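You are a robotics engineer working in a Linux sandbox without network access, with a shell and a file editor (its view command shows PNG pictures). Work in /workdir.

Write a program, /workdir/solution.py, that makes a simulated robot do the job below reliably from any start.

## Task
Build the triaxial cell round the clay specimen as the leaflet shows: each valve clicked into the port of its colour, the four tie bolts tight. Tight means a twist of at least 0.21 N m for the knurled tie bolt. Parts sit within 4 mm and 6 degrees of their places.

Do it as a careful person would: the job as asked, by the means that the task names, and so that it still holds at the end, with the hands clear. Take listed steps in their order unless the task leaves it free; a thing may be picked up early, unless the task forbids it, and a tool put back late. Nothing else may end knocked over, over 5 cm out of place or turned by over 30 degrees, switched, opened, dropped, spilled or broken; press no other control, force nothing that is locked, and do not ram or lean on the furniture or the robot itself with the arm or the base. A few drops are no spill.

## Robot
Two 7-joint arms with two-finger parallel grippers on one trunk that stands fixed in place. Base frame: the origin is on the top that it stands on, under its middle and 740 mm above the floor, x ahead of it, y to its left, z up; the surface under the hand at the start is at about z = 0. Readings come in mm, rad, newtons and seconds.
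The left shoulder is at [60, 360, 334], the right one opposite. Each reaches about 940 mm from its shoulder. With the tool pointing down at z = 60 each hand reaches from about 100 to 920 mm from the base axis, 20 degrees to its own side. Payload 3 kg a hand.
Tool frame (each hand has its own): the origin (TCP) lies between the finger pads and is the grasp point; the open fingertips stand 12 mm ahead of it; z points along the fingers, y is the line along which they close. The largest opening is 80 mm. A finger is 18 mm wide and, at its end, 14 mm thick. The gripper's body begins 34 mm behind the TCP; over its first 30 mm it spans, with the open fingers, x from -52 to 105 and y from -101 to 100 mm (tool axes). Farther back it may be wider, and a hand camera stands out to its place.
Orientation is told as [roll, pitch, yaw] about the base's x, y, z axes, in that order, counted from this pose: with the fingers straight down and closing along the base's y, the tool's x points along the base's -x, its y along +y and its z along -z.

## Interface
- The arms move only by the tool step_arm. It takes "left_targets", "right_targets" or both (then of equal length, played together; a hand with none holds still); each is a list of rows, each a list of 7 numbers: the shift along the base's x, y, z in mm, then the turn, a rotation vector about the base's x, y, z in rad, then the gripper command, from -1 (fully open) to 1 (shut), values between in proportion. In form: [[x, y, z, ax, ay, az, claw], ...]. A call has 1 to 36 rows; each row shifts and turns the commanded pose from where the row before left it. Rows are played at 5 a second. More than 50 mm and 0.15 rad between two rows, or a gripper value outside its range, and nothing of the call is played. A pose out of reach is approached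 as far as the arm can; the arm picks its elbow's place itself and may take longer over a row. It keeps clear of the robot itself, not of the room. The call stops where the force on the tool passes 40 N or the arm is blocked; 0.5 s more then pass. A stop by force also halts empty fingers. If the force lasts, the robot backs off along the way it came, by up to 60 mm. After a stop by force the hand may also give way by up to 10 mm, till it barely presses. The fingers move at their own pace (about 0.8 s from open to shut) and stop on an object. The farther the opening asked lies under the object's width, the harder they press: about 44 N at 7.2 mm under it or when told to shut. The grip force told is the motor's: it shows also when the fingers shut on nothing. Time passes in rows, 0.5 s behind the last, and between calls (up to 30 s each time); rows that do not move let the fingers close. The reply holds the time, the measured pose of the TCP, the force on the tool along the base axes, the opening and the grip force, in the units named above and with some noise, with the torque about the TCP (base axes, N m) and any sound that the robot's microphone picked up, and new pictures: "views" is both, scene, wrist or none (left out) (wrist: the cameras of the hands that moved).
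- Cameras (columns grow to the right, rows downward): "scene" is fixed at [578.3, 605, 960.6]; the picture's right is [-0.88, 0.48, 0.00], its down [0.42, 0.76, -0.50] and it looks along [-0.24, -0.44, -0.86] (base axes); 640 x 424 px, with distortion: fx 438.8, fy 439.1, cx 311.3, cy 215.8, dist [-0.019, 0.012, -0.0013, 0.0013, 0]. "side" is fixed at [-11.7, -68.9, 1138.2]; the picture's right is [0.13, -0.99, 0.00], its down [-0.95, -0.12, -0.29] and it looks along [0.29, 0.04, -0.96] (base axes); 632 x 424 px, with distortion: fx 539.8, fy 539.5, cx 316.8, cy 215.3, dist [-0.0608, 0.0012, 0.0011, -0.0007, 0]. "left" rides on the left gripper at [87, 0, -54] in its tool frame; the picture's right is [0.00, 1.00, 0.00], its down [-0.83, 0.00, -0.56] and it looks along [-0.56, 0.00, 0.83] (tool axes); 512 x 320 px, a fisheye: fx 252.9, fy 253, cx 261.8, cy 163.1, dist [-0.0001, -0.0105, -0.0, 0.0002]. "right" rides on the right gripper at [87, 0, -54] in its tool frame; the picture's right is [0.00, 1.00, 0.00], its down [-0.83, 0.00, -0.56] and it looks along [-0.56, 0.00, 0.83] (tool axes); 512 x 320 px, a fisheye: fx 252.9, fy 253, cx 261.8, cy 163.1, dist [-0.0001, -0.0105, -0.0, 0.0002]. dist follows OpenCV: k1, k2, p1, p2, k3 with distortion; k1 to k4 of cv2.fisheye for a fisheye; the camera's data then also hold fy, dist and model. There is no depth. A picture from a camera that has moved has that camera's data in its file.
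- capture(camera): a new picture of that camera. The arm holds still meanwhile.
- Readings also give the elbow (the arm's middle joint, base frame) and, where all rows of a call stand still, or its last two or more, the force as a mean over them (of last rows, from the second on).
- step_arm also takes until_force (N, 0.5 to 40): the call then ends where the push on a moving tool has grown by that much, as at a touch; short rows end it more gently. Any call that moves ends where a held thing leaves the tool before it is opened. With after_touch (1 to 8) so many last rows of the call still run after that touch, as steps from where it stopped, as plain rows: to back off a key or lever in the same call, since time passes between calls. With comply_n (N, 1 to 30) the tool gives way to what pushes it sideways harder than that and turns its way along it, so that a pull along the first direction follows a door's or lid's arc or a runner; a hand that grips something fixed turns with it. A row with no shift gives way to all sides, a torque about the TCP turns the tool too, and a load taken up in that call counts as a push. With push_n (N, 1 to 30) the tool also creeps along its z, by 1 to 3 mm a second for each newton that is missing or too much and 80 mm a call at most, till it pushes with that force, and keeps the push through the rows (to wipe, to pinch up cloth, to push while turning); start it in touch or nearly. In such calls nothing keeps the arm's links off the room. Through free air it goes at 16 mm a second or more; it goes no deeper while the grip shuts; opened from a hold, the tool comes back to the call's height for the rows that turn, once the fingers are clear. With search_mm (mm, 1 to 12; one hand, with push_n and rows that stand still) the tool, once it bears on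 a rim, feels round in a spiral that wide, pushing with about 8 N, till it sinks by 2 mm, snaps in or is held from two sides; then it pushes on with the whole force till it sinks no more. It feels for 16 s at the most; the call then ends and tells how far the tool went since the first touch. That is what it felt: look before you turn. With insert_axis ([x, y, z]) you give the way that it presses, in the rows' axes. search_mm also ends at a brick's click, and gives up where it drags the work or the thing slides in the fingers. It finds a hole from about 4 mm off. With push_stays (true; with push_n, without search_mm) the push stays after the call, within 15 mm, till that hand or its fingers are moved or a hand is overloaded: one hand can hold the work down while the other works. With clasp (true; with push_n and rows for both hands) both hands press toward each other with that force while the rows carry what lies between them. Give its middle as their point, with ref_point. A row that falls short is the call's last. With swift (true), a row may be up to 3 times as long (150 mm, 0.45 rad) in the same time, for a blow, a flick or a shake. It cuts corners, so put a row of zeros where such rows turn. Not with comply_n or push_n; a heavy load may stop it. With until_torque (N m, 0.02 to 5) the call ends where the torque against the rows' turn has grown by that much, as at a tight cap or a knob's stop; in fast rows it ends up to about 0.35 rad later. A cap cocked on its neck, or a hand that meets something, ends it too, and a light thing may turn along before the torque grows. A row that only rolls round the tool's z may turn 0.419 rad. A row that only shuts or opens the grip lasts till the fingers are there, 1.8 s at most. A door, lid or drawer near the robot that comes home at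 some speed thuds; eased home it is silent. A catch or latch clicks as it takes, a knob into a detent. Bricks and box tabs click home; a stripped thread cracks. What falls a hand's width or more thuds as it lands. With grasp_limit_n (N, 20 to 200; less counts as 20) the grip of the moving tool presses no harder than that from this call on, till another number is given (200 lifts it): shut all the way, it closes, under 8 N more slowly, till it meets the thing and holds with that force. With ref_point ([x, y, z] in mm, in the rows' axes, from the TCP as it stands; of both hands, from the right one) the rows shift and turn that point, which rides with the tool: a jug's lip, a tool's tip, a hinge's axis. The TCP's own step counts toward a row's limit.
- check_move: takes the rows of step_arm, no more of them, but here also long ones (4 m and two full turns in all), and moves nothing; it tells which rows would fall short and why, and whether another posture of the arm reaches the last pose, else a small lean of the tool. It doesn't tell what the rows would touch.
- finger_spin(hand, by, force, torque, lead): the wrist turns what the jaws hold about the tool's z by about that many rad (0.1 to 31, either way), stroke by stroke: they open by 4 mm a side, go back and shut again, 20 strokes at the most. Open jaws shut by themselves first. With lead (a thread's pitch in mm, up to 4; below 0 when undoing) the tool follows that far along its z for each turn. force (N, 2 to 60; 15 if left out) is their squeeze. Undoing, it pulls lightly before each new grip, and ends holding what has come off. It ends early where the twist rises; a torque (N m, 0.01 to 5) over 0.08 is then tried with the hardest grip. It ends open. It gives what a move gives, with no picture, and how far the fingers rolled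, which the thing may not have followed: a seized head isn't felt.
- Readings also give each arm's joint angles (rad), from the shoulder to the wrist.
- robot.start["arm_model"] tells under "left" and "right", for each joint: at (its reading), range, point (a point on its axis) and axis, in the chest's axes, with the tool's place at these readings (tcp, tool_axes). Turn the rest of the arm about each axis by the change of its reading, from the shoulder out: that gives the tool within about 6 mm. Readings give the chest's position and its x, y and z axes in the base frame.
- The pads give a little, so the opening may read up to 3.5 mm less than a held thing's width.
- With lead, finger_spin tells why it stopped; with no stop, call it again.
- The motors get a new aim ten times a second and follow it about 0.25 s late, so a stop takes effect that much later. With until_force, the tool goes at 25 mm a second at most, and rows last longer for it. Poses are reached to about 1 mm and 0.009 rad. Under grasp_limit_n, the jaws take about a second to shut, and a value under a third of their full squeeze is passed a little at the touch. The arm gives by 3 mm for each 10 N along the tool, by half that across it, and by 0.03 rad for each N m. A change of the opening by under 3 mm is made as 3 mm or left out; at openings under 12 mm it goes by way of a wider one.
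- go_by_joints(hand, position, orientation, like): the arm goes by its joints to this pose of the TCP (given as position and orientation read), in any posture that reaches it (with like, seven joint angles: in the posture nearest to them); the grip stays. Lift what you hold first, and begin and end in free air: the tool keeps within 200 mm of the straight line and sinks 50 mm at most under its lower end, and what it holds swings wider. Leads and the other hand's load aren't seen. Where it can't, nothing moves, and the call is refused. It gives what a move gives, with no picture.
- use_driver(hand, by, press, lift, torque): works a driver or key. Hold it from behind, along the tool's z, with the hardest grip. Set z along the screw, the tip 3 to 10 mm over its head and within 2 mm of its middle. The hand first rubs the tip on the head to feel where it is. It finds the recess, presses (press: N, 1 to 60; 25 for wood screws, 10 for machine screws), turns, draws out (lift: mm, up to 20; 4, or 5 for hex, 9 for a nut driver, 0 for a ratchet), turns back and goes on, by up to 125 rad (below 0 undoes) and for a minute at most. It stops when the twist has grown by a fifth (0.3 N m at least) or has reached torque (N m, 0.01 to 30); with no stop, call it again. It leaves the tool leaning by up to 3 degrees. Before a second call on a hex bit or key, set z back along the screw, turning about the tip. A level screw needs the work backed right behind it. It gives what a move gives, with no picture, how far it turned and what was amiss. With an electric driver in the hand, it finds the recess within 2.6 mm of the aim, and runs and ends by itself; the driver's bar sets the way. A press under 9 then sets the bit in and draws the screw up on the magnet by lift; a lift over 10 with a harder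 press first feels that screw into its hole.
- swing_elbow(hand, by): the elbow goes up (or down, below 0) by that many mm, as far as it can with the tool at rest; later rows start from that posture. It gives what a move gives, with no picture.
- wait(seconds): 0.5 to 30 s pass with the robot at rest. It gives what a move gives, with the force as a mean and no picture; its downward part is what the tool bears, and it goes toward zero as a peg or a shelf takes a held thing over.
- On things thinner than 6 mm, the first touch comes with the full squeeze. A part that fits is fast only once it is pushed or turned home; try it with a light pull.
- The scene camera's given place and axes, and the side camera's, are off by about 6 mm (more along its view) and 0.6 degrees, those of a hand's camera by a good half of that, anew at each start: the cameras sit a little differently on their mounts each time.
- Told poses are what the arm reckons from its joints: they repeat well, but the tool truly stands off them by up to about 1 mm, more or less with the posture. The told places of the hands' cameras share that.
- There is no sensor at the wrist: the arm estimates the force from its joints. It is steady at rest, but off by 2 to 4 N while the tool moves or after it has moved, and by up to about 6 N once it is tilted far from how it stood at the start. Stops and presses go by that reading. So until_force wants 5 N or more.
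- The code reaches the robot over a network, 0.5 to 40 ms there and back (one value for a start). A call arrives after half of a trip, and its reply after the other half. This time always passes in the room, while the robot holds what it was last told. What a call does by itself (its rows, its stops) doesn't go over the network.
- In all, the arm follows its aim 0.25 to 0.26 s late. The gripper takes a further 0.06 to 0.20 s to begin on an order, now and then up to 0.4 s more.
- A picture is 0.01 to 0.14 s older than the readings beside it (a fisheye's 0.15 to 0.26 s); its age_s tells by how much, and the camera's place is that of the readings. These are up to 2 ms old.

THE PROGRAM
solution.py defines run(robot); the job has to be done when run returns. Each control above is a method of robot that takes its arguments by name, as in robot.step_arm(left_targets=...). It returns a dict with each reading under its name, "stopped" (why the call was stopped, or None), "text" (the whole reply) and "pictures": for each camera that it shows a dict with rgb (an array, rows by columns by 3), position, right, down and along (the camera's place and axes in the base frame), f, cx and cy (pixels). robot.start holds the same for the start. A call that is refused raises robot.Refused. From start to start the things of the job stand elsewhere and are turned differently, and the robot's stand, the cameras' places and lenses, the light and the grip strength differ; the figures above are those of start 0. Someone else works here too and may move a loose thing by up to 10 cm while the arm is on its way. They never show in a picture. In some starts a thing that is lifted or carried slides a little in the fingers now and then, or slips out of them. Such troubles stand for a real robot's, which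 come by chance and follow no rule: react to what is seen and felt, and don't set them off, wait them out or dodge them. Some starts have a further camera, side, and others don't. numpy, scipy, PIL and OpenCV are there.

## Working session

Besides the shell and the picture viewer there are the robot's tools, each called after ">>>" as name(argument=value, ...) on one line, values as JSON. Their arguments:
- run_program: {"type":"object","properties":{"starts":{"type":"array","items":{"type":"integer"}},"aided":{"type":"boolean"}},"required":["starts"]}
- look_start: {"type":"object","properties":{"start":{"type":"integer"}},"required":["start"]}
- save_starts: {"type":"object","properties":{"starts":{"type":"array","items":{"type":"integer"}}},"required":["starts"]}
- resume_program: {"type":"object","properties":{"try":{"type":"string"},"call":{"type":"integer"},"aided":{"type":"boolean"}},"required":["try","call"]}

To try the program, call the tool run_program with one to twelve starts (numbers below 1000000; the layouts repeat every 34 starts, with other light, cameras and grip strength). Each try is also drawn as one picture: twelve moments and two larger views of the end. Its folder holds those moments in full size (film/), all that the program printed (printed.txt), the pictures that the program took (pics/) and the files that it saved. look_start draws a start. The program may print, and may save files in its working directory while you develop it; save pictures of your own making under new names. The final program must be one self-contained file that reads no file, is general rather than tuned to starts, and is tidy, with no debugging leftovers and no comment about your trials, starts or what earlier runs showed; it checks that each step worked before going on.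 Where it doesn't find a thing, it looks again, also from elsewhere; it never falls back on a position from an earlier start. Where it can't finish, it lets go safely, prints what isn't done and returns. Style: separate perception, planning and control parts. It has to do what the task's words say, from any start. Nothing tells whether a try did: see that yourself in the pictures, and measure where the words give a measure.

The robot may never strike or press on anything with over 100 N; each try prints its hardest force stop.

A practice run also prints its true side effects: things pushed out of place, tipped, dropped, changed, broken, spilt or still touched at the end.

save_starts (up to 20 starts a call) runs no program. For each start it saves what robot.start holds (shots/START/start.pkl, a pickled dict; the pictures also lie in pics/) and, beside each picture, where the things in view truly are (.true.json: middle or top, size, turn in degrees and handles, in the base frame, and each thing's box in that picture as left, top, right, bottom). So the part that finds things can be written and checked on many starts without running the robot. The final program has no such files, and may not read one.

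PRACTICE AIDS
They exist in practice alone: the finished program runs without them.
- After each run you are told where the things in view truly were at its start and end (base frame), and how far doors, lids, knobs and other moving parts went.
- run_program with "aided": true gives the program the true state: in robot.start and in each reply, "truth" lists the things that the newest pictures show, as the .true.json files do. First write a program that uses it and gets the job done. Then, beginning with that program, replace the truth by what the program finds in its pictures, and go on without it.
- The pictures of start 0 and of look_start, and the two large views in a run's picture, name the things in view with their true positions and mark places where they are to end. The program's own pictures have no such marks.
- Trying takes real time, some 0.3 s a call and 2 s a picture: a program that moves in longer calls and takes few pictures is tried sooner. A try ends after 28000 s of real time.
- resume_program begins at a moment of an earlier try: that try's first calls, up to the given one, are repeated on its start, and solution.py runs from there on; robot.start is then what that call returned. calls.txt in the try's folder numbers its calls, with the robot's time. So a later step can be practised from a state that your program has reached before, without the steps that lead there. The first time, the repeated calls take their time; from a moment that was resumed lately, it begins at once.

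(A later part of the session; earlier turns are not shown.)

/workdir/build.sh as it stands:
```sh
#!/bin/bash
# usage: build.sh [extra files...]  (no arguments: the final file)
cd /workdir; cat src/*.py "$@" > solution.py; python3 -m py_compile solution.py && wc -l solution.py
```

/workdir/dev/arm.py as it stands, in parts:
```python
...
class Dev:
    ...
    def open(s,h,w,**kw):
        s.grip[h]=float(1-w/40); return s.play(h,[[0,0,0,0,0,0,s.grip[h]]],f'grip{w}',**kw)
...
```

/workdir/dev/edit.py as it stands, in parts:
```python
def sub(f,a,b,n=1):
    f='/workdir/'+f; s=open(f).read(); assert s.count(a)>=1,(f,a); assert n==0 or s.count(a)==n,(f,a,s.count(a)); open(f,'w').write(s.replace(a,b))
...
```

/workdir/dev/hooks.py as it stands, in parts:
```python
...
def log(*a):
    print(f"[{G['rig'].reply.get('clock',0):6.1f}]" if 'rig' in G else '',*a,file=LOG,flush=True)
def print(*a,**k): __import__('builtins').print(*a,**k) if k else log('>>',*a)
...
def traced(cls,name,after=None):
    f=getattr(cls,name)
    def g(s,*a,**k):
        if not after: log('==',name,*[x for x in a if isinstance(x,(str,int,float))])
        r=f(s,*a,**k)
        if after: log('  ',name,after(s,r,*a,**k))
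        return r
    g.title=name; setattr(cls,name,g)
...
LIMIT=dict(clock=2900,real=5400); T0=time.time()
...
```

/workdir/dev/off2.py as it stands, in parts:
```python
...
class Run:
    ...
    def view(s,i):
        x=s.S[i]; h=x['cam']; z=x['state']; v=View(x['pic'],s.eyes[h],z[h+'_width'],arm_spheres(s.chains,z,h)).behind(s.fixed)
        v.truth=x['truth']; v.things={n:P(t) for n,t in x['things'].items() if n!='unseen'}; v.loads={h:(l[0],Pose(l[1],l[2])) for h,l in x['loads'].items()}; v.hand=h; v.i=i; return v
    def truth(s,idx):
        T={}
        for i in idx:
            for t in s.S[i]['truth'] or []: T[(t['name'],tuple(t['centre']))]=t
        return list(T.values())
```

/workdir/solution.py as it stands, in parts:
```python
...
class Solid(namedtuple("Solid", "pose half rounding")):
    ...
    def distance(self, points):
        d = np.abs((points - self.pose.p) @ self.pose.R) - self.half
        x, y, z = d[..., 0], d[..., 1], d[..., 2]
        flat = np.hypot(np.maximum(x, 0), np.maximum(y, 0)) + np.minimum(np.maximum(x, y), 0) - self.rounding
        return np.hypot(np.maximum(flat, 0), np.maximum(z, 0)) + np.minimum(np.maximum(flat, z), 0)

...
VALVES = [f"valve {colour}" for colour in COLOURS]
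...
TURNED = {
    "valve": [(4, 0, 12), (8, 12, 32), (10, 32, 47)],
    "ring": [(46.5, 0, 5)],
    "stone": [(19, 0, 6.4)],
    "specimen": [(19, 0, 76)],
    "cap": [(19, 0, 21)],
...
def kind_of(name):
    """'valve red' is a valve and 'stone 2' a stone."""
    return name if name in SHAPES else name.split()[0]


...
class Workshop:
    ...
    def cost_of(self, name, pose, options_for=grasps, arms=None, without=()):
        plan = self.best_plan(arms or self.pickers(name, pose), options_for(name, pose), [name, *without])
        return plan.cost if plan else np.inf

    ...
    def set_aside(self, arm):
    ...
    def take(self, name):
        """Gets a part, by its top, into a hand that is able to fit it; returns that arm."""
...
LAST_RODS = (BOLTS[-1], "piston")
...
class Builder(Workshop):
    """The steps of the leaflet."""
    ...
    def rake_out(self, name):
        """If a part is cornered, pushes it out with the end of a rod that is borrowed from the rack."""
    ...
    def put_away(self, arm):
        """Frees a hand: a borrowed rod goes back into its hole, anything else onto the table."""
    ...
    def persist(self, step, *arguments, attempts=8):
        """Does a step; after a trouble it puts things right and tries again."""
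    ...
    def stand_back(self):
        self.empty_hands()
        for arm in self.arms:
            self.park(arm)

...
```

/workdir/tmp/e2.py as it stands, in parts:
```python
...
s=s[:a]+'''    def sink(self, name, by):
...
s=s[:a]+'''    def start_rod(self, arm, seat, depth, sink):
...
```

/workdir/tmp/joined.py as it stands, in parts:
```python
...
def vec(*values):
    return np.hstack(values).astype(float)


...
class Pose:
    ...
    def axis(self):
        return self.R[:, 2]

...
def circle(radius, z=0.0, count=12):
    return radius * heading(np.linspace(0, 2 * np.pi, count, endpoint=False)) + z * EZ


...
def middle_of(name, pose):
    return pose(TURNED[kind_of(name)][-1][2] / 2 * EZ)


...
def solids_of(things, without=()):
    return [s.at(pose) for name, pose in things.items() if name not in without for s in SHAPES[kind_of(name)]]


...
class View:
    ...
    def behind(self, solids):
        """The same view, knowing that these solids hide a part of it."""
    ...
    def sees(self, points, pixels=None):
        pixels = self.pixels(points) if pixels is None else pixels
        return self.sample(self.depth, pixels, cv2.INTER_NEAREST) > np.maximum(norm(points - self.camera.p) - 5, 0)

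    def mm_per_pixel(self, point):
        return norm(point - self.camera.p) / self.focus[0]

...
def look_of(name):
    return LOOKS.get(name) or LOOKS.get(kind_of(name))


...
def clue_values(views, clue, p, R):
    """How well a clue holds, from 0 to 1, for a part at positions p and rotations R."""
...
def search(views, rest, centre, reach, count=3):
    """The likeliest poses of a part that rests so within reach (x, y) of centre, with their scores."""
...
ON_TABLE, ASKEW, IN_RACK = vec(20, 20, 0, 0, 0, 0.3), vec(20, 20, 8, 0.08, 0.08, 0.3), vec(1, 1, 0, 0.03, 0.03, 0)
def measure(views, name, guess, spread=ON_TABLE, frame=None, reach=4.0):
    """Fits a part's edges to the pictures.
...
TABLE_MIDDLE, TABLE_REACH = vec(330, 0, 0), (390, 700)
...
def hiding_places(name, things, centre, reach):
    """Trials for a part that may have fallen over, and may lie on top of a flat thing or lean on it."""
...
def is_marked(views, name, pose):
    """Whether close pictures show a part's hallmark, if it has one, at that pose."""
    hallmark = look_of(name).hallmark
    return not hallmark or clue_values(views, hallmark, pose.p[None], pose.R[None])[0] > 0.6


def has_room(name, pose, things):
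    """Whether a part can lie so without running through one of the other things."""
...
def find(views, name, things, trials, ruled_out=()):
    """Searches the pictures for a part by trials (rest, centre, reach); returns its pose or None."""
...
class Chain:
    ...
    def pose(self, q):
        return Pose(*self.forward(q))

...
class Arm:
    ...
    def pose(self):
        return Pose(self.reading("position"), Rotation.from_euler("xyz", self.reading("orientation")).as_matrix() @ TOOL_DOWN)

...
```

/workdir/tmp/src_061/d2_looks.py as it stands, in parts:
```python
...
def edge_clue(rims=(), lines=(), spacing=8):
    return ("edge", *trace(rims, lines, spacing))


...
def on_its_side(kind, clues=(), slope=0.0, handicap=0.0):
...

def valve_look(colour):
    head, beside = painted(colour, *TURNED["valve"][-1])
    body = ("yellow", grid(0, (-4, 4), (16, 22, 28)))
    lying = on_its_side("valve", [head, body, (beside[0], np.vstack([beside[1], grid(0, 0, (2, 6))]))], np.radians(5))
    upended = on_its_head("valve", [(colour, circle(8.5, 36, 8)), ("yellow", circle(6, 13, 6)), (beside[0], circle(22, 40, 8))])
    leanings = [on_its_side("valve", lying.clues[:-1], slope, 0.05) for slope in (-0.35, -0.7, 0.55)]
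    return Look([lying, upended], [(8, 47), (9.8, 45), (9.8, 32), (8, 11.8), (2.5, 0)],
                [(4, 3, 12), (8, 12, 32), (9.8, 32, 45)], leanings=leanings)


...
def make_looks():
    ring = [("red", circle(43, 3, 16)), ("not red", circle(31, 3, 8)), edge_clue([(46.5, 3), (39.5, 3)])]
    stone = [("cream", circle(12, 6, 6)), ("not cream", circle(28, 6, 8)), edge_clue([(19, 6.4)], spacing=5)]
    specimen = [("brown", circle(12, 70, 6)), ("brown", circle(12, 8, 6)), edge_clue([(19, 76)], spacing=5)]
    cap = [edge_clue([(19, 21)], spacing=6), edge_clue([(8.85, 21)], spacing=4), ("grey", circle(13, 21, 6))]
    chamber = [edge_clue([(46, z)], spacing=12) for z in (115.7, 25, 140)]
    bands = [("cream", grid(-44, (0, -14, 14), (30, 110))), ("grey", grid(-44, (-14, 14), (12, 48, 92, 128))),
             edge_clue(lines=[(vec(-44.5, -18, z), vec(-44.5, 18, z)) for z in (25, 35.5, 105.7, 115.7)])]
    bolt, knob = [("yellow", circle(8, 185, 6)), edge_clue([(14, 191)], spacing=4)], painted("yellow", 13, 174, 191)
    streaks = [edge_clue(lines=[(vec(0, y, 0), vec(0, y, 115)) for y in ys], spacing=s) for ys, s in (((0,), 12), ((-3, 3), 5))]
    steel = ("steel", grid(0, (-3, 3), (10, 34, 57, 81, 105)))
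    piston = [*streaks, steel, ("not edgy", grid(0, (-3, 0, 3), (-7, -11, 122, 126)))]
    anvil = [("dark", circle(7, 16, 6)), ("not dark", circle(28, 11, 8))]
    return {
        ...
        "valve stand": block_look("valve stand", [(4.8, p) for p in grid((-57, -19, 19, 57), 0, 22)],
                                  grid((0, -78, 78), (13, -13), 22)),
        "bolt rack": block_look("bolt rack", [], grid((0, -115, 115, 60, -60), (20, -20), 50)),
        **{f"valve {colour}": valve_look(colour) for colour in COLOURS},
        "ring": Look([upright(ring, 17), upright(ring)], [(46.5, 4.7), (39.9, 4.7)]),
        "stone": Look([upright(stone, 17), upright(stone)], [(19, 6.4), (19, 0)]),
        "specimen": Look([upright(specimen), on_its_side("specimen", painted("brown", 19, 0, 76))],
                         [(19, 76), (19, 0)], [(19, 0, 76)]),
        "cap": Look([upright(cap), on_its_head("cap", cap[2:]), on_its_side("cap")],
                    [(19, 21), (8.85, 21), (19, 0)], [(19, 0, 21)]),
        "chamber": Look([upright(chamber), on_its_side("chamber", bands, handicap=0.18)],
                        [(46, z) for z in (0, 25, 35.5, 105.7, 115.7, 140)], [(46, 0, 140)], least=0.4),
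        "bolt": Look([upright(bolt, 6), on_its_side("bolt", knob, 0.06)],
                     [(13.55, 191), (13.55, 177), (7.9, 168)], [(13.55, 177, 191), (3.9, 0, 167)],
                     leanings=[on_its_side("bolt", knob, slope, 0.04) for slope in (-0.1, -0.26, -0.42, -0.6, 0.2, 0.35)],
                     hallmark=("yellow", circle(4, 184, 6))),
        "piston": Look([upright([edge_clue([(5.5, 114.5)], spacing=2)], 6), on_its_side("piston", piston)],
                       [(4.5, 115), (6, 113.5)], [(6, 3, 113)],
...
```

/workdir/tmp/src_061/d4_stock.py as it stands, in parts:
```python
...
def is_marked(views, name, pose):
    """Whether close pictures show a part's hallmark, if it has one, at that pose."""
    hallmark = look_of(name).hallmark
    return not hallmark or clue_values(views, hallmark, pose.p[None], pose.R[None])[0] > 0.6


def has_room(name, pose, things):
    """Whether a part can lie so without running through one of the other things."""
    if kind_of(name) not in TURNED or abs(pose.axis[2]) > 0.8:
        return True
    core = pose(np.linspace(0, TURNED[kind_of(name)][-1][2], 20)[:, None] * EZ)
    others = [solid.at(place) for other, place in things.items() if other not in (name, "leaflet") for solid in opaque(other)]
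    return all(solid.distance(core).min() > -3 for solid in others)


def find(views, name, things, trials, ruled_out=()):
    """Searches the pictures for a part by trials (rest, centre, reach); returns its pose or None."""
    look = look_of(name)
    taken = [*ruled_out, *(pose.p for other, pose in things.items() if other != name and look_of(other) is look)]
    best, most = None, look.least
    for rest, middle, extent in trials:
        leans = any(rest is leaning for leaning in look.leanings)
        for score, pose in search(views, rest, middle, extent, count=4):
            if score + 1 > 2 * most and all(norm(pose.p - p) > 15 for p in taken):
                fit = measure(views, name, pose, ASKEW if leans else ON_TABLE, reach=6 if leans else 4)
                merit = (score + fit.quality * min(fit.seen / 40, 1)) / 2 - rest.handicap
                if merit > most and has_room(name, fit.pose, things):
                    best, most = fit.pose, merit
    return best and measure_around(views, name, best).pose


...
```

```bash
cd /workdir/dev; cat > t_cap.py <<'EOF'
from off2 import *
r=Run('061_start107')
T=[t for t in r.truth(range(80,104)) if 'cap' in t['name']]; print(T[-1])
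V=[r.view(i) for i in(85,86,87)]; th=V[0].things; print([ (i,r.S[i]['tag']) for i in range(83,92)])
V=[v.behind(solids_of(th,['cap'])) for v in V]
c=np.array(T[-1]['centre'],float)
print('sees',[v.sees(c[None])[0] for v in V],[round(v.mm_per_pixel(c),2) for v in V])
look=look_of('cap')
for rest in look.rests:
    for sc,p in search(V,rest,c*[1,1,0],25,2):
        f=measure(V,'cap',p,ON_TABLE,reach=4); print(rest.pose.axis.round(1),round(sc,2),middle_of('cap',f.pose).round(),round(f.quality,2),f.seen,has_room('cap',f.pose,th),[round(float(clue_values(V,(pt,circle(10,10,6)),f.pose.p[None],f.pose.R[None])[0]),2) for pt in('grey','steel')])
EOF
python3 t_cap.py; grep -n -E 'seek|find cap|>>' ../runs/061_start107/log.txt | sed -n 1,16p | cut -c1-150
```

```text
{'name': 'specimen top cap', 'centre': [550.0, 302.0, 19.0], 'size': [38.0, 38.0, 21.0], 'yaw': -54.0, 'tilt': 90, 'foot_top_z': [-7.0, 46.0]}
[(83, 'view_from'), (84, 'reach_for'), (85, 'view_from'), (86, 'view_from'), (87, 'view_from'), (88, 'view_from'), (89, 'view_from'), (90, 'view_from'), (91, 'view_from')]
sees [np.True_, np.True_, np.True_] [np.float64(1.25), np.float64(1.17), np.float64(1.28)]
[0. 0. 1.] 0.53 [550. 291.  10.] 0.36 197 True [1.0, 1.0]
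[0. 0. 1.] 0.48 [532. 322.  10.] 0.24 208 True [0.72, 1.0]
[ 0.  0. -1.] 0.61 [550. 304.  10.] 0.47 176 True [0.98, 1.0]
[ 0.  0. -1.] 0.6 [534. 314.  10.] 0.34 177 True [0.61, 1.0]
[1. 0. 0.] 0.5 [550. 302.  19.] 0.7 194 True [1.0, 1.0]
[1. 0. 0.] 0.46 [550. 302.  19.] 0.73 164 True [1.0, 1.0]
90:[ 512.8] == seek valve yellow
191:[ 783.3] >> Trouble: the left hand was stopped: stopped in row 5 (left hand): the held thing left the tool; the commanded pose is now the measured
193:[ 787.4] == seek cap
195:[ 805.0]    find cap [548.26 408.48  21.  ] err [ 0.3 -0.5 -0.5] tilt 180.0/0
197:[ 827.0]    find cap [548.43 408.23   0.  ] err [ 0.4 -0.8 -0.5] tilt 0.0/0
208:[ 847.2] >> Trouble: the left arm was stopped on its way: stopped (left hand): the held thing left the tool; the commanded pose is now the measure
210:[ 850.4] == seek cap
212:[ 866.8]    find cap [701.77 241.18  19.  ] err [153.7 -50.5   0. ] tilt 90.0/90
213:[ 891.4]    find cap None None
217:[ 891.4]    find cap [283.6  454.79  27.  ] err [-264.2  142.5    8. ] tilt 90.0/90
219:[ 928.2]    find cap [269.93 459.68  19.  ] err [-278.5  147.3    0. ] tilt 90.0/90
227:[ 955.8]    find cap [277.96 367.34  19.  ] err [-261.7   67.     0. ] tilt 90.0/90
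230:[ 965.4]    find cap [231.04 406.59  19.  ] err [-329.4  103.1    0. ] tilt 90.0/90
233:[ 973.0]    find cap [278.66 419.11  19.  ] err [-261.  119.    0.] tilt 90.0/90
236:[ 979.6]    find cap [238.6  444.11  19.  ] err [-321.8  140.6   -0. ] tilt 90.0/90
237:[ 979.6] >> Trouble: the cap does not keep its place.
```

```bash
cd /workdir; cat > tmp/e.py <<'EOF'
import sys; sys.path.insert(0,'/workdir/dev')
from edit import *
sub('src/d2_looks.py','''def valve_look(colour):''','''def arches(radius, heights):
    """A clue to the upper halves of the rims of a round part that lies on its side."""
    name, points, tangents = edge_clue([(radius, height) for height in heights], spacing=5)
    return name, points[points[:, 0] < 1], tangents[points[:, 0] < 1]


def valve_look(colour):''')
sub('src/d2_looks.py','''    chamber = [edge_clue([(46, z)]''','''    fallen_cap = [arches(19, (21, 0)), ("grey", circle(10, 10.5, 6))]
    chamber = [edge_clue([(46, z)]''')
sub('src/d2_looks.py','''on_its_side("cap")],
                    [(19, 21), (8.85, 21), (19, 0)], [(19, 0, 21)]),''','''on_its_side("cap", fallen_cap)],
                    [(19, 21), (8.85, 21), (19, 0)], [(19, 0, 21)], hallmark=("steel", fallen_cap[1][1])),''')
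EOF
python3 tmp/e.py; ./build.sh; cd dev; cat > t_cap.py <<'EOF'
from off2 import *
import time
r=Run('061_start107')
c=np.array([550,302,19.])
print([(i,r.S[i]['tag'][:4]) for i in range(88,len(r.S))][:30])
def test(idx,centre,reach,ruled=()):
    V=[r.view(i) for i in idx]; th={n:p for n,p in V[0].things.items() if n!='cap'}
    V=[v.behind(solids_of(th,['cap'])) for v in V]; t=time.time(); ruled=list(ruled)
    for k in range(3):
        p=find(V,'cap',th,hiding_places('cap',th,centre,reach),ruled)
        if p is None: print('  none'); break
        f=measure(V,'cap',p,ON_TABLE,reach=4)
        print(' ',middle_of('cap',p).round(),p.axis.round(1),round(f.quality,2),is_marked(V,'cap',p),round(time.time()-t)); ruled.append(p.p)
last=r.view(84).things.get('cap'); 
test((85,86,87),vec(520,330,0),190)
S=[i for i in range(88,len(r.S)) if r.S[i]['tag']=='survey'][:12]; print(S)
test(S,TABLE_MIDDLE,TABLE_REACH)
EOF
python3 t_cap.py
```

```text
2990 solution.py
[(88, 'view'), (89, 'view'), (90, 'view'), (91, 'view'), (92, 'view'), (93, 'view'), (94, 'reac'), (95, 'reac'), (96, 'reac'), (97, 'reac'), (98, 'reac'), (99, 'reac'), (100, 'reac'), (101, 'reac'), (102, 'reac'), (103, 'view'), (104, 'view'), (105, 'view'), (106, 'view'), (107, 'view'), (108, 'view'), (109, 'view'), (110, 'view'), (111, 'view'), (112, 'reac'), (113, 'reac'), (114, 'reac'), (115, 'reac'), (116, 'reac'), (117, 'view')]
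  [550. 302.  19.] [0.8 0.6 0. ] 0.7 True 5
  [549. 245.  19.] [-1. -0.  0.] 0.62 True 10
  [555. 145.  19.] [-1.  -0.2  0. ] 0.66 False 15
[]Traceback (most recent call last):
  File "/workdir/dev/t_cap.py", line 17, in <module>
    test(S,TABLE_MIDDLE,TABLE_REACH)
    ~~~~^^^^^^^^^^^^^^^^^^^^^^^^^^^^
  File "/workdir/dev/t_cap.py", line 7, in test
    V=[r.view(i) for i in idx]; th={n:p for n,p in V[0].things.items() if n!='cap'}
                                                   ~^^^
IndexError: list index out of range
```

```bash
cd /workdir; cat > tmp/e.py <<'EOF'
import sys; sys.path.insert(0,'/workdir/dev')
from edit import *
sub('src/d4_stock.py','''def has_room(name, pose, things):
    """Whether a part can lie so without running through one of the other things."""
    if kind_of(name) not in TURNED or abs(pose.axis[2]) > 0.8:
        return True
''','''def may_lie(views, name, pose, things):
    """Whether a part that seems to lie on its side shows its hallmark there, and runs through no other thing."""
    if kind_of(name) not in TURNED or abs(pose.axis[2]) > 0.8:
        return True
''')
sub('src/d4_stock.py','''    return all(solid.distance(core).min() > -3 for solid in others)''','''    return is_marked(views, name, pose) and all(solid.distance(core).min() > -3 for solid in others)''')
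sub('src/d4_stock.py','has_room(name, fit.pose, things)','may_lie(views, name, fit.pose, things)')
sub('src/d4_stock.py','"""Whether close pictures show','"""Whether the pictures show')
EOF
python3 tmp/e.py; cp tmp/x.py tmp/x3.py; cat >> tmp/x3.py <<'EOF'
traced(Builder,'rake_out'); traced(Builder,'put_away')
traced(Builder,'raking_cost',lambda s,r,n,rod,a:f'{rod} {a.hand} {r:.1f}')
traced(Builder,'shove',lambda s,r,n,*a:f'{n} now {s.things[n].p}')
def _rk(robot):
    j=Builder(robot); j.persist(j.get_bearings)
    c={n:min(j.cost_of(n,j.things[n],w,j.arms,LAST_RODS if n=='anvil' else ()) for w in(grasps,pinches)) for n in(*VALVES,'anvil') if n in j.things}
    log(c); n=max(c,key=c.get); first=[1]; real=j.is_cornered
    def forced(name):
        r=real(name); log('cornered',name,r)
        return r or bool(first and first.pop())
    j.is_cornered=forced
    if n=='anvil':
        def step():
            for a in j.arms:
                if a.load and a.load!=n: j.put_away(a)
            j.rake_out(n); j.able=j.arms; j.set_aside(j.take(n))
        j.persist(step,attempts=3)
    else: j.persist(j.fit_valve,n,attempts=4)
    j.stand_back(); log('>> done')
_run=_rk
LIMIT['clock']=800
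EOF
./build.sh dev/hooks.py tmp/x3.py; python3 -c "import ast;ast.parse(open('solution.py').read())"; python3 -m pyflakes solution.py 2>/dev/null | head
```

```text
3179 solution.py
```

>>> run_program(starts=[106,78,46,38,44,34], aided=true)

```text
start 106: the program ran to its end; ended at 221 s after 116 calls; force stops 0; side effects: none; picture: runs/062_start106/film.png
truly, at the start (base frame, mm): cell base middle [214.0, 153.0, 22.0], turned -97.0 degrees; porous stone middle [230.0, 423.0, 20.0], turned -106.0 degrees; porous stone middle [210.0, 356.0, 20.0], turned -106.0 degrees; clay specimen middle [23.0, 105.0, 38.0], turned -13.0 degrees; specimen top cap middle [372.0, 269.0, 11.0], turned 173.0 degrees; seal ring middle [257.0, 514.0, 20.0], turned -106.0 degrees; clear chamber middle [424.0, 564.0, 70.0], turned 128.0 degrees; top plate middle [326.0, -15.0, 23.0], turned -92.0 degrees; loading piston middle [139.0, -201.0, 64.0], turned -93.0 degrees; piston anvil middle [59.0, -137.0, 11.0], turned -133.0 degrees; red valve middle [206.0, -289.0, 9.0], turned -84.0 degrees; blue valve middle [84.0, 115.0, 9.0], turned 137.0 degrees; green valve middle [359.0, 119.0, 9.0], turned 7.0 degrees; yellow valve middle [271.0, -122.0, 9.0], turned 144.0 degrees; knurled tie bolt middle [189.0, -203.0, 102.0], turned -93.0 degrees; knurled tie bolt middle [239.0, -206.0, 102.0], turned -93.0 degrees
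truly, at the end (base frame, mm): cell base middle [214.0, 153.0, 22.0], turned -97.0 degrees; porous stone middle [230.0, 423.0, 20.0], turned -106.0 degrees; porous stone middle [210.0, 356.0, 20.0], turned -106.0 degrees; clay specimen middle [23.0, 105.0, 38.0], turned -13.0 degrees; specimen top cap middle [372.0, 269.0, 11.0], turned 173.0 degrees; seal ring middle [257.0, 514.0, 20.0], turned -106.0 degrees; clear chamber middle [424.0, 564.0, 70.0], turned 128.0 degrees; top plate middle [326.0, -15.0, 23.0], turned -92.0 degrees; loading piston middle [139.0, -201.0, 64.0], turned -93.0 degrees; piston anvil middle [59.0, -137.0, 11.0], turned -133.0 degrees; red valve middle [206.0, -289.0, 9.0], turned -84.0 degrees; blue valve middle [84.0, 115.0, 9.0], turned 137.0 degrees; green valve middle [359.0, 119.0, 9.0], turned 7.0 degrees; yellow valve middle [271.0, -122.0, 9.0], turned 144.0 degrees; knurled tie bolt middle [189.0, -203.0, 102.0], turned -93.0 degrees; knurled tie bolt middle [239.0, -206.0, 102.0], turned -93.0 degrees

start 78: the program ran to its end; ended at 196 s after 103 calls; force stops 0; side effects: none; picture: runs/062_start78/film.png
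truly, at the start (base frame, mm): cell base middle [264.0, 46.0, 22.0], turned 90.0 degrees; porous stone middle [270.0, 307.0, 20.0], turned -86.0 degrees; porous stone middle [274.0, 238.0, 20.0], turned -86.0 degrees; clay specimen middle [98.0, 232.0, 38.0], turned 18.0 degrees; specimen top cap middle [372.0, 288.0, 11.0], turned 38.0 degrees; seal ring middle [264.0, 402.0, 20.0], turned -86.0 degrees; clear chamber middle [398.0, 447.0, 70.0], turned -81.0 degrees; top plate middle [355.0, -134.0, 23.0], turned -180.0 degrees; loading piston middle [236.0, -327.0, 64.0], turned -92.0 degrees; piston anvil middle [171.0, -359.0, 11.0], turned 115.0 degrees; red valve middle [470.0, -47.0, 9.0], turned 80.0 degrees; blue valve middle [520.0, -217.0, 9.0], turned 177.0 degrees; green valve middle [187.0, -219.0, 9.0], turned -140.0 degrees; yellow valve middle [144.0, 168.0, 9.0], turned 115.0 degrees; knurled tie bolt middle [286.0, -328.0, 102.0], turned -92.0 degrees; knurled tie bolt middle [336.0, -330.0, 102.0], turned -92.0 degrees
truly, at the end (base frame, mm): cell base middle [264.0, 46.0, 22.0], turned 90.0 degrees; porous stone middle [270.0, 307.0, 20.0], turned -86.0 degrees; porous stone middle [274.0, 238.0, 20.0], turned -86.0 degrees; clay specimen middle [98.0, 232.0, 38.0], turned 18.0 degrees; specimen top cap middle [372.0, 288.0, 11.0], turned 38.0 degrees; seal ring middle [264.0, 402.0, 20.0], turned -86.0 degrees; clear chamber middle [398.0, 447.0, 70.0], turned -81.0 degrees; top plate middle [355.0, -134.0, 23.0], turned -180.0 degrees; loading piston middle [236.0, -327.0, 64.0], turned -92.0 degrees; piston anvil middle [171.0, -359.0, 11.0], turned 115.0 degrees; red valve middle [470.0, -47.0, 9.0], turned 80.0 degrees; blue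 valve middle [520.0, -217.0, 9.0], turned 177.0 degrees; green valve middle [187.0, -219.0, 9.0], turned -140.0 degrees; yellow valve middle [144.0, 168.0, 9.0], turned 115.0 degrees; knurled tie bolt middle [286.0, -328.0, 102.0], turned -92.0 degrees; knurled tie bolt middle [336.0, -330.0, 102.0], turned -92.0 degrees

start 46: the program ran to its end; ended at 204 s after 111 calls; force stops 0; side effects: none; picture: runs/062_start46/film.png
truly, at the start (base frame, mm): cell base middle [369.0, 27.0, 22.0], turned -91.0 degrees; porous stone middle [233.0, 267.0, 20.0], turned -79.0 degrees; porous stone middle [246.0, 198.0, 20.0], turned -79.0 degrees; clay specimen middle [341.0, 146.0, 38.0], turned -85.0 degrees; specimen top cap middle [431.0, 350.0, 11.0], turned -98.0 degrees; seal ring middle [215.0, 360.0, 20.0], turned -79.0 degrees; clear chamber middle [473.0, 244.0, 70.0], turned -93.0 degrees; top plate middle [430.0, -195.0, 23.0], turned -120.0 degrees; loading piston middle [308.0, -412.0, 64.0], turned -75.0 degrees; piston anvil middle [280.0, -210.0, 11.0], turned -136.0 degrees; red valve middle [259.0, 9.0, 9.0], turned 40.0 degrees; blue valve middle [177.0, -386.0, 9.0], turned -2.0 degrees; green valve middle [169.0, 1.0, 9.0], turned -157.0 degrees; yellow valve middle [196.0, -75.0, 9.0], turned 165.0 degrees; knurled tie bolt middle [357.0, -399.0, 102.0], turned -75.0 degrees; knurled tie bolt middle [405.0, -386.0, 102.0], turned -75.0 degrees
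truly, at the end (base frame, mm): cell base middle [369.0, 27.0, 22.0], turned -91.0 degrees; porous stone middle [233.0, 267.0, 20.0], turned -79.0 degrees; porous stone middle [246.0, 198.0, 20.0], turned -79.0 degrees; clay specimen middle [341.0, 146.0, 38.0], turned -85.0 degrees; seal ring middle [215.0, 360.0, 20.0], turned -79.0 degrees; clear chamber middle [473.0, 244.0, 70.0], turned -93.0 degrees; top plate middle [430.0, -195.0, 23.0], turned -120.0 degrees; loading piston middle [308.0, -412.0, 64.0], turned -75.0 degrees; piston anvil middle [280.0, -210.0, 11.0], turned -136.0 degrees; red valve middle [259.0, 9.0, 9.0], turned 40.0 degrees; blue valve middle [177.0, -386.0, 9.0], turned -2.0 degrees; green valve middle [169.0, 1.0, 9.0], turned -157.0 degrees; yellow valve middle [196.0, -75.0, 9.0], turned 165.0 degrees; knurled tie bolt middle [357.0, -399.0, 102.0], turned -75.0 degrees; knurled tie bolt middle [405.0, -386.0, 102.0], turned -75.0 degrees; knurled tie bolt middle [453.0, -374.0, 102.0], turned -75.0 degrees

start 38: the program ran to its end; ended at 217 s after 115 calls; force stops 0; side effects: none; picture: runs/062_start38/film.png
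truly, at the start (base frame, mm): cell base middle [214.0, 153.0, 22.0], turned -97.0 degrees; porous stone middle [230.0, 423.0, 20.0], turned -106.0 degrees; porous stone middle [210.0, 356.0, 20.0], turned -106.0 degrees; clay specimen middle [23.0, 105.0, 38.0], turned -13.0 degrees; specimen top cap middle [372.0, 269.0, 11.0], turned 173.0 degrees; seal ring middle [257.0, 514.0, 20.0], turned -106.0 degrees; clear chamber middle [424.0, 564.0, 70.0], turned 128.0 degrees; top plate middle [326.0, -15.0, 23.0], turned -92.0 degrees; loading piston middle [139.0, -201.0, 64.0], turned -93.0 degrees; piston anvil middle [59.0, -137.0, 11.0], turned -133.0 degrees; red valve middle [206.0, -289.0, 9.0], turned -84.0 degrees; blue valve middle [84.0, 115.0, 9.0], turned 137.0 degrees; green valve middle [359.0, 119.0, 9.0], turned 7.0 degrees; yellow valve middle [271.0, -122.0, 9.0], turned 144.0 degrees; knurled tie bolt middle [189.0, -203.0, 102.0], turned -93.0 degrees; knurled tie bolt middle [239.0, -206.0, 102.0], turned -93.0 degrees
truly, at the end (base frame, mm): cell base middle [214.0, 153.0, 22.0], turned -97.0 degrees; porous stone middle [230.0, 423.0, 20.0], turned -106.0 degrees; porous stone middle [210.0, 356.0, 20.0], turned -106.0 degrees; clay specimen middle [23.0, 105.0, 38.0], turned -13.0 degrees; specimen top cap middle [372.0, 269.0, 11.0], turned 173.0 degrees; seal ring middle [257.0, 514.0, 20.0], turned -106.0 degrees; clear chamber middle [424.0, 564.0, 70.0], turned 128.0 degrees; top plate middle [326.0, -15.0, 23.0], turned -92.0 degrees; loading piston middle [139.0, -201.0, 64.0], turned -93.0 degrees; piston anvil middle [59.0, -137.0, 11.0], turned -133.0 degrees; red valve middle [206.0, -289.0, 9.0], turned -84.0 degrees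; blue valve middle [84.0, 115.0, 9.0], turned 137.0 degrees; green valve middle [359.0, 119.0, 9.0], turned 7.0 degrees; yellow valve middle [271.0, -122.0, 9.0], turned 144.0 degrees; knurled tie bolt middle [189.0, -203.0, 102.0], turned -93.0 degrees; knurled tie bolt middle [239.0, -206.0, 102.0], turned -93.0 degrees

start 44: the program ran to its end; ended at 198 s after 102 calls; force stops 0; side effects: none; picture: runs/062_start44/film.png
truly, at the start (base frame, mm): cell base middle [264.0, 46.0, 22.0], turned 90.0 degrees; porous stone middle [270.0, 307.0, 20.0], turned -86.0 degrees; porous stone middle [274.0, 238.0, 20.0], turned -86.0 degrees; clay specimen middle [98.0, 232.0, 38.0], turned 18.0 degrees; specimen top cap middle [372.0, 288.0, 11.0], turned 38.0 degrees; seal ring middle [264.0, 402.0, 20.0], turned -86.0 degrees; clear chamber middle [398.0, 447.0, 70.0], turned -81.0 degrees; top plate middle [355.0, -134.0, 23.0], turned -180.0 degrees; loading piston middle [236.0, -327.0, 64.0], turned -92.0 degrees; piston anvil middle [171.0, -359.0, 11.0], turned 115.0 degrees; red valve middle [470.0, -47.0, 9.0], turned 80.0 degrees; blue valve middle [520.0, -217.0, 9.0], turned 177.0 degrees; green valve middle [187.0, -219.0, 9.0], turned -140.0 degrees; yellow valve middle [144.0, 168.0, 9.0], turned 115.0 degrees; knurled tie bolt middle [286.0, -328.0, 102.0], turned -92.0 degrees; knurled tie bolt middle [336.0, -330.0, 102.0], turned -92.0 degrees
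truly, at the end (base frame, mm): cell base middle [264.0, 46.0, 22.0], turned 90.0 degrees; porous stone middle [270.0, 307.0, 20.0], turned -86.0 degrees; porous stone middle [274.0, 238.0, 20.0], turned -86.0 degrees; clay specimen middle [98.0, 232.0, 38.0], turned 18.0 degrees; specimen top cap middle [372.0, 288.0, 11.0], turned 38.0 degrees; seal ring middle [264.0, 402.0, 20.0], turned -86.0 degrees; clear chamber middle [398.0, 447.0, 70.0], turned -81.0 degrees; top plate middle [355.0, -134.0, 23.0], turned -180.0 degrees; loading piston middle [236.0, -327.0, 64.0], turned -92.0 degrees; piston anvil middle [171.0, -359.0, 11.0], turned 115.0 degrees; red valve middle [470.0, -47.0, 9.0], turned 80.0 degrees; blue valve middle [520.0, -217.0, 9.0], turned 177.0 degrees; green valve middle [187.0, -219.0, 9.0], turned -140.0 degrees; yellow valve middle [144.0, 168.0, 9.0], turned 115.0 degrees; knurled tie bolt middle [286.0, -328.0, 102.0], turned -92.0 degrees; knurled tie bolt middle [336.0, -330.0, 102.0], turned -92.0 degrees

start 34: the program ran to its end; ended at 202 s after 104 calls; force stops 0; side effects: none; picture: runs/062_start34/film.png
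truly, at the start (base frame, mm): cell base middle [312.0, 41.0, 22.0], turned 92.0 degrees; porous stone middle [258.0, 288.0, 20.0], turned -94.0 degrees; porous stone middle [253.0, 218.0, 20.0], turned -94.0 degrees; clay specimen middle [13.0, 217.0, 38.0], turned 38.0 degrees; specimen top cap middle [485.0, 466.0, 11.0], turned -168.0 degrees; seal ring middle [264.0, 382.0, 20.0], turned -94.0 degrees; clear chamber middle [392.0, 354.0, 70.0], turned -70.0 degrees; top plate middle [399.0, -118.0, 23.0], turned -88.0 degrees; loading piston middle [253.0, -305.0, 64.0], turned -92.0 degrees; piston anvil middle [426.0, -206.0, 11.0], turned -95.0 degrees; red valve middle [164.0, -285.0, 9.0], turned -72.0 degrees; blue valve middle [469.0, 92.0, 9.0], turned 80.0 degrees; green valve middle [296.0, -385.0, 9.0], turned -49.0 degrees; yellow valve middle [499.0, -1.0, 9.0], turned -63.0 degrees; knurled tie bolt middle [303.0, -307.0, 102.0], turned -92.0 degrees; knurled tie bolt middle [353.0, -308.0, 102.0], turned -92.0 degrees
truly, at the end (base frame, mm): cell base middle [312.0, 41.0, 22.0], turned 92.0 degrees; porous stone middle [258.0, 288.0, 20.0], turned -94.0 degrees; porous stone middle [253.0, 218.0, 20.0], turned -94.0 degrees; clay specimen middle [13.0, 217.0, 38.0], turned 38.0 degrees; specimen top cap middle [485.0, 466.0, 11.0], turned -168.0 degrees; seal ring middle [264.0, 382.0, 20.0], turned -94.0 degrees; clear chamber middle [392.0, 354.0, 70.0], turned -70.0 degrees; top plate middle [399.0, -118.0, 23.0], turned -88.0 degrees; loading piston middle [253.0, -305.0, 64.0], turned -92.0 degrees; piston anvil middle [426.0, -206.0, 11.0], turned -95.0 degrees; red valve middle [164.0, -285.0, 9.0], turned -72.0 degrees; blue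 valve middle [469.0, 92.0, 9.0], turned 80.0 degrees; green valve middle [296.0, -385.0, 9.0], turned -49.0 degrees; yellow valve middle [499.0, -1.0, 9.0], turned -63.0 degrees; knurled tie bolt middle [303.0, -307.0, 102.0], turned -92.0 degrees; knurled tie bolt middle [353.0, -308.0, 102.0], turned -92.0 degrees
```

```bash
cd /workdir; tail -16 runs/062_start106/log.txt | cut -c1-200
```

```text
[ 190.9] Traceback (most recent call last):
  File "solution.py", line 3021, in run
    try: _run(robot)
         ~~~~^^^^^^^
  File "solution.py", line 3176, in _rk
    else: j.persist(j.fit_valve,n,attempts=4)
          ~~~~~~~~~^^^^^^^^^^^^^^^^^^^^^^^^^^
  File "solution.py", line 3104, in _persist2
    snapshot(j,' '.join([getattr(step,'title',step.__name__),*map(str,a)]))
    ~~~~~~~~^^^^^^^^^^^^^^^^^^^^^^^^^^^^^^^^^^^^^^^^^^^^^^^^^^^^^^^^^^^^^^^
  File "solution.py", line 3098, in snapshot
    pickle.dump(SNAPS,open('snaps.pkl','wb'))
    ~~~~~~~~~~~^^^^^^^^^^^^^^^^^^^^^^^^^^^^^^
AttributeError: Can't get local object '_rk.<locals>.forced'

[ 190.9] real 418 cpu 106
```

```bash
cd /workdir; sed -i 's/first=\[1\]; real=j.is_cornered/first=[1]; real=Builder.is_cornered/; s/def forced(name):/def forced(s,name):/; s/r=real(name); log/r=real(s,name); log/; s/j.is_cornered=forced/Builder.is_cornered=forced/' tmp/x3.py; tail -20 tmp/x3.py | head -8; ./build.sh dev/hooks.py tmp/x3.py; grep -h "\] {" runs/062_*/log.txt | sed 's/np.float64//g' | cut -c1-200
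```

```text
traced(Builder,'raking_cost',lambda s,r,n,rod,a:f'{rod} {a.hand} {r:.1f}')
traced(Builder,'shove',lambda s,r,n,*a:f'{n} now {s.things[n].p}')
def _rk(robot):
    j=Builder(robot); j.persist(j.get_bearings)
    c={n:min(j.cost_of(n,j.things[n],w,j.arms,LAST_RODS if n=='anvil' else ()) for w in(grasps,pinches)) for n in(*VALVES,'anvil') if n in j.things}
    log(c); n=max(c,key=c.get); first=[1]; real=Builder.is_cornered
    def forced(s,name):
        r=real(s,name); log('cornered',name,r)
3179 solution.py
[ 190.9] {'valve red': inf, 'valve blue': (7.775385456599094), 'valve green': (0.6532949756904545), 'valve yellow': (3.5654443523944397), 'anvil': (2.1707440978953128)}
[ 171.7] {'valve red': inf, 'valve blue': (0.48639256933100067), 'valve green': (4.872351096017018), 'valve yellow': (0.5913491598735044), 'anvil': (0.5667117278395611)}
[ 186.5] {'valve red': (19.44043553739752), 'valve blue': (7.868570603720582), 'valve green': (0.6599359300739975), 'valve yellow': (3.7490637828524553), 'anvil': (2.200291988062044)}
[ 167.6] {'valve red': (0.5195122594692915), 'valve blue': (0.4368956582191545), 'valve green': (2.6506578810203973), 'valve yellow': (1.2747681594501732), 'anvil': inf}
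[ 174.1] {'valve red': (2.3906765991740815), 'valve blue': inf, 'valve green': (5.807358542350282), 'valve yellow': (3.2614884586752484), 'anvil': (0.3946189020763296)}
[ 166.3] {'valve red': (0.5266383810051503), 'valve blue': (0.43554295810077737), 'valve green': (2.9504602584636714), 'valve yellow': (1.3189742971115872), 'anvil': inf}
```

>>> run_program(starts=[106,78,46,38,34], aided=true)

```text
start 106: the program ran to its end; ended at 486 s after 299 calls; force stops 0; side effects: none; picture: runs/063_start106/film.png
truly, at the start (base frame, mm): cell base middle [214.0, 153.0, 22.0], turned -97.0 degrees; porous stone middle [230.0, 423.0, 20.0], turned -106.0 degrees; porous stone middle [210.0, 356.0, 20.0], turned -106.0 degrees; clay specimen middle [23.0, 105.0, 38.0], turned -13.0 degrees; specimen top cap middle [372.0, 269.0, 11.0], turned 173.0 degrees; seal ring middle [257.0, 514.0, 20.0], turned -106.0 degrees; clear chamber middle [424.0, 564.0, 70.0], turned 128.0 degrees; top plate middle [326.0, -15.0, 23.0], turned -92.0 degrees; loading piston middle [139.0, -201.0, 64.0], turned -93.0 degrees; piston anvil middle [59.0, -137.0, 11.0], turned -133.0 degrees; red valve middle [206.0, -289.0, 9.0], turned -84.0 degrees; blue valve middle [84.0, 115.0, 9.0], turned 137.0 degrees; green valve middle [359.0, 119.0, 9.0], turned 7.0 degrees; yellow valve middle [271.0, -122.0, 9.0], turned 144.0 degrees; knurled tie bolt middle [189.0, -203.0, 102.0], turned -93.0 degrees; knurled tie bolt middle [239.0, -206.0, 102.0], turned -93.0 degrees
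truly, at the end (base frame, mm): cell base middle [214.0, 153.0, 22.0], turned -97.0 degrees; porous stone middle [230.0, 423.0, 20.0], turned -106.0 degrees; porous stone middle [210.0, 356.0, 20.0], turned -106.0 degrees; clay specimen middle [23.0, 105.0, 38.0], turned -13.0 degrees; specimen top cap middle [372.0, 269.0, 11.0], turned 173.0 degrees; seal ring middle [257.0, 514.0, 20.0], turned -106.0 degrees; clear chamber middle [424.0, 564.0, 70.0], turned 128.0 degrees; top plate middle [326.0, -15.0, 23.0], turned -92.0 degrees; loading piston middle [139.0, -201.0, 64.0], turned -93.0 degrees; piston anvil middle [59.0, -137.0, 11.0], turned -133.0 degrees; red valve middle [153.0, 218.0, 35.0], turned 53.0 degrees; blue valve middle [84.0, 115.0, 9.0], turned 137.0 degrees; green valve middle [359.0, 119.0, 9.0], turned 7.0 degrees; yellow valve middle [271.0, -122.0, 9.0], turned 144.0 degrees; knurled tie bolt middle [189.0, -203.0, 102.0], turned -93.0 degrees; knurled tie bolt middle [239.0, -206.0, 102.0], turned -93.0 degrees

start 78: the program ran to its end; ended at 323 s after 202 calls; force stops 0; side effects: none; picture: runs/063_start78/film.png
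truly, at the start (base frame, mm): cell base middle [264.0, 46.0, 22.0], turned 90.0 degrees; porous stone middle [270.0, 307.0, 20.0], turned -86.0 degrees; porous stone middle [274.0, 238.0, 20.0], turned -86.0 degrees; clay specimen middle [98.0, 232.0, 38.0], turned 18.0 degrees; specimen top cap middle [372.0, 288.0, 11.0], turned 38.0 degrees; seal ring middle [264.0, 402.0, 20.0], turned -86.0 degrees; clear chamber middle [398.0, 447.0, 70.0], turned -81.0 degrees; top plate middle [355.0, -134.0, 23.0], turned -180.0 degrees; loading piston middle [236.0, -327.0, 64.0], turned -92.0 degrees; piston anvil middle [171.0, -359.0, 11.0], turned 115.0 degrees; red valve middle [470.0, -47.0, 9.0], turned 80.0 degrees; blue valve middle [520.0, -217.0, 9.0], turned 177.0 degrees; green valve middle [187.0, -219.0, 9.0], turned -140.0 degrees; yellow valve middle [144.0, 168.0, 9.0], turned 115.0 degrees; knurled tie bolt middle [286.0, -328.0, 102.0], turned -92.0 degrees; knurled tie bolt middle [336.0, -330.0, 102.0], turned -92.0 degrees
truly, at the end (base frame, mm): cell base middle [264.0, 46.0, 22.0], turned 90.0 degrees; porous stone middle [270.0, 307.0, 20.0], turned -86.0 degrees; porous stone middle [274.0, 238.0, 20.0], turned -86.0 degrees; clay specimen middle [98.0, 232.0, 38.0], turned 18.0 degrees; specimen top cap middle [372.0, 288.0, 11.0], turned 38.0 degrees; seal ring middle [264.0, 402.0, 20.0], turned -86.0 degrees; clear chamber middle [398.0, 447.0, 70.0], turned -81.0 degrees; top plate middle [355.0, -134.0, 23.0], turned -180.0 degrees; loading piston middle [236.0, -327.0, 64.0], turned -92.0 degrees; piston anvil middle [241.0, -442.0, 11.0], turned 89.0 degrees; red valve middle [470.0, -47.0, 9.0], turned 80.0 degrees; blue valve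 middle [520.0, -217.0, 9.0], turned 177.0 degrees; green valve middle [187.0, -219.0, 9.0], turned -140.0 degrees; yellow valve middle [144.0, 168.0, 9.0], turned 115.0 degrees; knurled tie bolt middle [286.0, -328.0, 102.0], turned -92.0 degrees; knurled tie bolt middle [334.0, -331.0, 102.0], turned -76.0 degrees

start 46: the program ran to its end; ended at 661 s after 421 calls; force stops 0; side effects: none; picture: runs/063_start46/film.png
truly, at the start (base frame, mm): cell base middle [369.0, 27.0, 22.0], turned -91.0 degrees; porous stone middle [233.0, 267.0, 20.0], turned -79.0 degrees; porous stone middle [246.0, 198.0, 20.0], turned -79.0 degrees; clay specimen middle [341.0, 146.0, 38.0], turned -85.0 degrees; specimen top cap middle [431.0, 350.0, 11.0], turned -98.0 degrees; seal ring middle [215.0, 360.0, 20.0], turned -79.0 degrees; clear chamber middle [473.0, 244.0, 70.0], turned -93.0 degrees; top plate middle [430.0, -195.0, 23.0], turned -120.0 degrees; loading piston middle [308.0, -412.0, 64.0], turned -75.0 degrees; piston anvil middle [280.0, -210.0, 11.0], turned -136.0 degrees; red valve middle [259.0, 9.0, 9.0], turned 40.0 degrees; blue valve middle [177.0, -386.0, 9.0], turned -2.0 degrees; green valve middle [169.0, 1.0, 9.0], turned -157.0 degrees; yellow valve middle [196.0, -75.0, 9.0], turned 165.0 degrees; knurled tie bolt middle [357.0, -399.0, 102.0], turned -75.0 degrees; knurled tie bolt middle [405.0, -386.0, 102.0], turned -75.0 degrees
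truly, at the end (base frame, mm): cell base middle [369.0, 27.0, 22.0], turned -91.0 degrees; porous stone middle [233.0, 267.0, 20.0], turned -79.0 degrees; porous stone middle [246.0, 198.0, 20.0], turned -79.0 degrees; clay specimen middle [341.0, 146.0, 38.0], turned -85.0 degrees; specimen top cap middle [431.0, 350.0, 11.0], turned -98.0 degrees; seal ring middle [215.0, 360.0, 20.0], turned -79.0 degrees; clear chamber middle [473.0, 244.0, 70.0], turned -93.0 degrees; top plate middle [430.0, -195.0, 23.0], turned -120.0 degrees; loading piston middle [308.0, -412.0, 64.0], turned -75.0 degrees; piston anvil middle [280.0, -210.0, 11.0], turned -136.0 degrees; red valve middle [259.0, 9.0, 9.0], turned 40.0 degrees; blue valve middle [301.0, 47.0, 35.0], turned 12.0 degrees; green valve middle [169.0, 1.0, 9.0], turned -157.0 degrees; yellow valve middle [196.0, -75.0, 9.0], turned 165.0 degrees; knurled tie bolt middle [357.0, -400.0, 102.0], turned -75.0 degrees; knurled tie bolt middle [405.0, -386.0, 102.0], turned -75.0 degrees

start 38: the program ran to its end; ended at 513 s after 323 calls; force stops 0; side effects: none; picture: runs/063_start38/film.png
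truly, at the start (base frame, mm): cell base middle [214.0, 153.0, 22.0], turned -97.0 degrees; porous stone middle [230.0, 423.0, 20.0], turned -106.0 degrees; porous stone middle [210.0, 356.0, 20.0], turned -106.0 degrees; clay specimen middle [23.0, 105.0, 38.0], turned -13.0 degrees; specimen top cap middle [372.0, 269.0, 11.0], turned 173.0 degrees; seal ring middle [257.0, 514.0, 20.0], turned -106.0 degrees; clear chamber middle [424.0, 564.0, 70.0], turned 128.0 degrees; top plate middle [326.0, -15.0, 23.0], turned -92.0 degrees; loading piston middle [139.0, -201.0, 64.0], turned -93.0 degrees; piston anvil middle [59.0, -137.0, 11.0], turned -133.0 degrees; red valve middle [206.0, -289.0, 9.0], turned -84.0 degrees; blue valve middle [84.0, 115.0, 9.0], turned 137.0 degrees; green valve middle [359.0, 119.0, 9.0], turned 7.0 degrees; yellow valve middle [271.0, -122.0, 9.0], turned 144.0 degrees; knurled tie bolt middle [189.0, -203.0, 102.0], turned -93.0 degrees; knurled tie bolt middle [239.0, -206.0, 102.0], turned -93.0 degrees
truly, at the end (base frame, mm): cell base middle [214.0, 153.0, 22.0], turned -97.0 degrees; porous stone middle [230.0, 423.0, 20.0], turned -106.0 degrees; porous stone middle [210.0, 356.0, 20.0], turned -106.0 degrees; clay specimen middle [23.0, 105.0, 38.0], turned -13.0 degrees; specimen top cap middle [372.0, 269.0, 11.0], turned 173.0 degrees; seal ring middle [257.0, 514.0, 20.0], turned -106.0 degrees; clear chamber middle [424.0, 564.0, 70.0], turned 128.0 degrees; top plate middle [326.0, -15.0, 23.0], turned -92.0 degrees; loading piston middle [139.0, -201.0, 64.0], turned -93.0 degrees; piston anvil middle [59.0, -137.0, 11.0], turned -133.0 degrees; red valve middle [153.0, 218.0, 35.0], turned 92.0 degrees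; blue valve middle [84.0, 115.0, 9.0], turned 137.0 degrees; green valve middle [359.0, 119.0, 9.0], turned 7.0 degrees; yellow valve middle [271.0, -122.0, 9.0], turned 144.0 degrees; knurled tie bolt middle [190.0, -203.0, 102.0], turned -90.0 degrees; knurled tie bolt middle [239.0, -206.0, 102.0], turned -93.0 degrees

start 34: the program ran to its end; ended at 426 s after 257 calls; force stops 0; side effects: none; picture: runs/063_start34/film.png
truly, at the start (base frame, mm): cell base middle [312.0, 41.0, 22.0], turned 92.0 degrees; porous stone middle [258.0, 288.0, 20.0], turned -94.0 degrees; porous stone middle [253.0, 218.0, 20.0], turned -94.0 degrees; clay specimen middle [13.0, 217.0, 38.0], turned 38.0 degrees; specimen top cap middle [485.0, 466.0, 11.0], turned -168.0 degrees; seal ring middle [264.0, 382.0, 20.0], turned -94.0 degrees; clear chamber middle [392.0, 354.0, 70.0], turned -70.0 degrees; top plate middle [399.0, -118.0, 23.0], turned -88.0 degrees; loading piston middle [253.0, -305.0, 64.0], turned -92.0 degrees; piston anvil middle [426.0, -206.0, 11.0], turned -95.0 degrees; red valve middle [164.0, -285.0, 9.0], turned -72.0 degrees; blue valve middle [469.0, 92.0, 9.0], turned 80.0 degrees; green valve middle [296.0, -385.0, 9.0], turned -49.0 degrees; yellow valve middle [499.0, -1.0, 9.0], turned -63.0 degrees; knurled tie bolt middle [303.0, -307.0, 102.0], turned -92.0 degrees; knurled tie bolt middle [353.0, -308.0, 102.0], turned -92.0 degrees
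truly, at the end (base frame, mm): cell base middle [312.0, 41.0, 22.0], turned 92.0 degrees; porous stone middle [258.0, 288.0, 20.0], turned -94.0 degrees; porous stone middle [253.0, 218.0, 20.0], turned -94.0 degrees; clay specimen middle [13.0, 217.0, 38.0], turned 38.0 degrees; specimen top cap middle [485.0, 466.0, 11.0], turned -168.0 degrees; seal ring middle [264.0, 382.0, 20.0], turned -94.0 degrees; clear chamber middle [392.0, 354.0, 70.0], turned -70.0 degrees; top plate middle [399.0, -118.0, 23.0], turned -88.0 degrees; loading piston middle [253.0, -305.0, 64.0], turned -92.0 degrees; piston anvil middle [426.0, -206.0, 11.0], turned -95.0 degrees; red valve middle [382.0, -14.0, 35.0], turned -102.0 degrees; blue valve middle [469.0, 92.0, 9.0], turned 80.0 degrees; green valve middle [296.0, -385.0, 9.0], turned -49.0 degrees; yellow valve middle [499.0, -1.0, 9.0], turned -63.0 degrees; knurled tie bolt middle [303.0, -307.0, 102.0], turned -92.0 degrees; knurled tie bolt middle [353.0, -308.0, 102.0], turned -92.0 degrees
```

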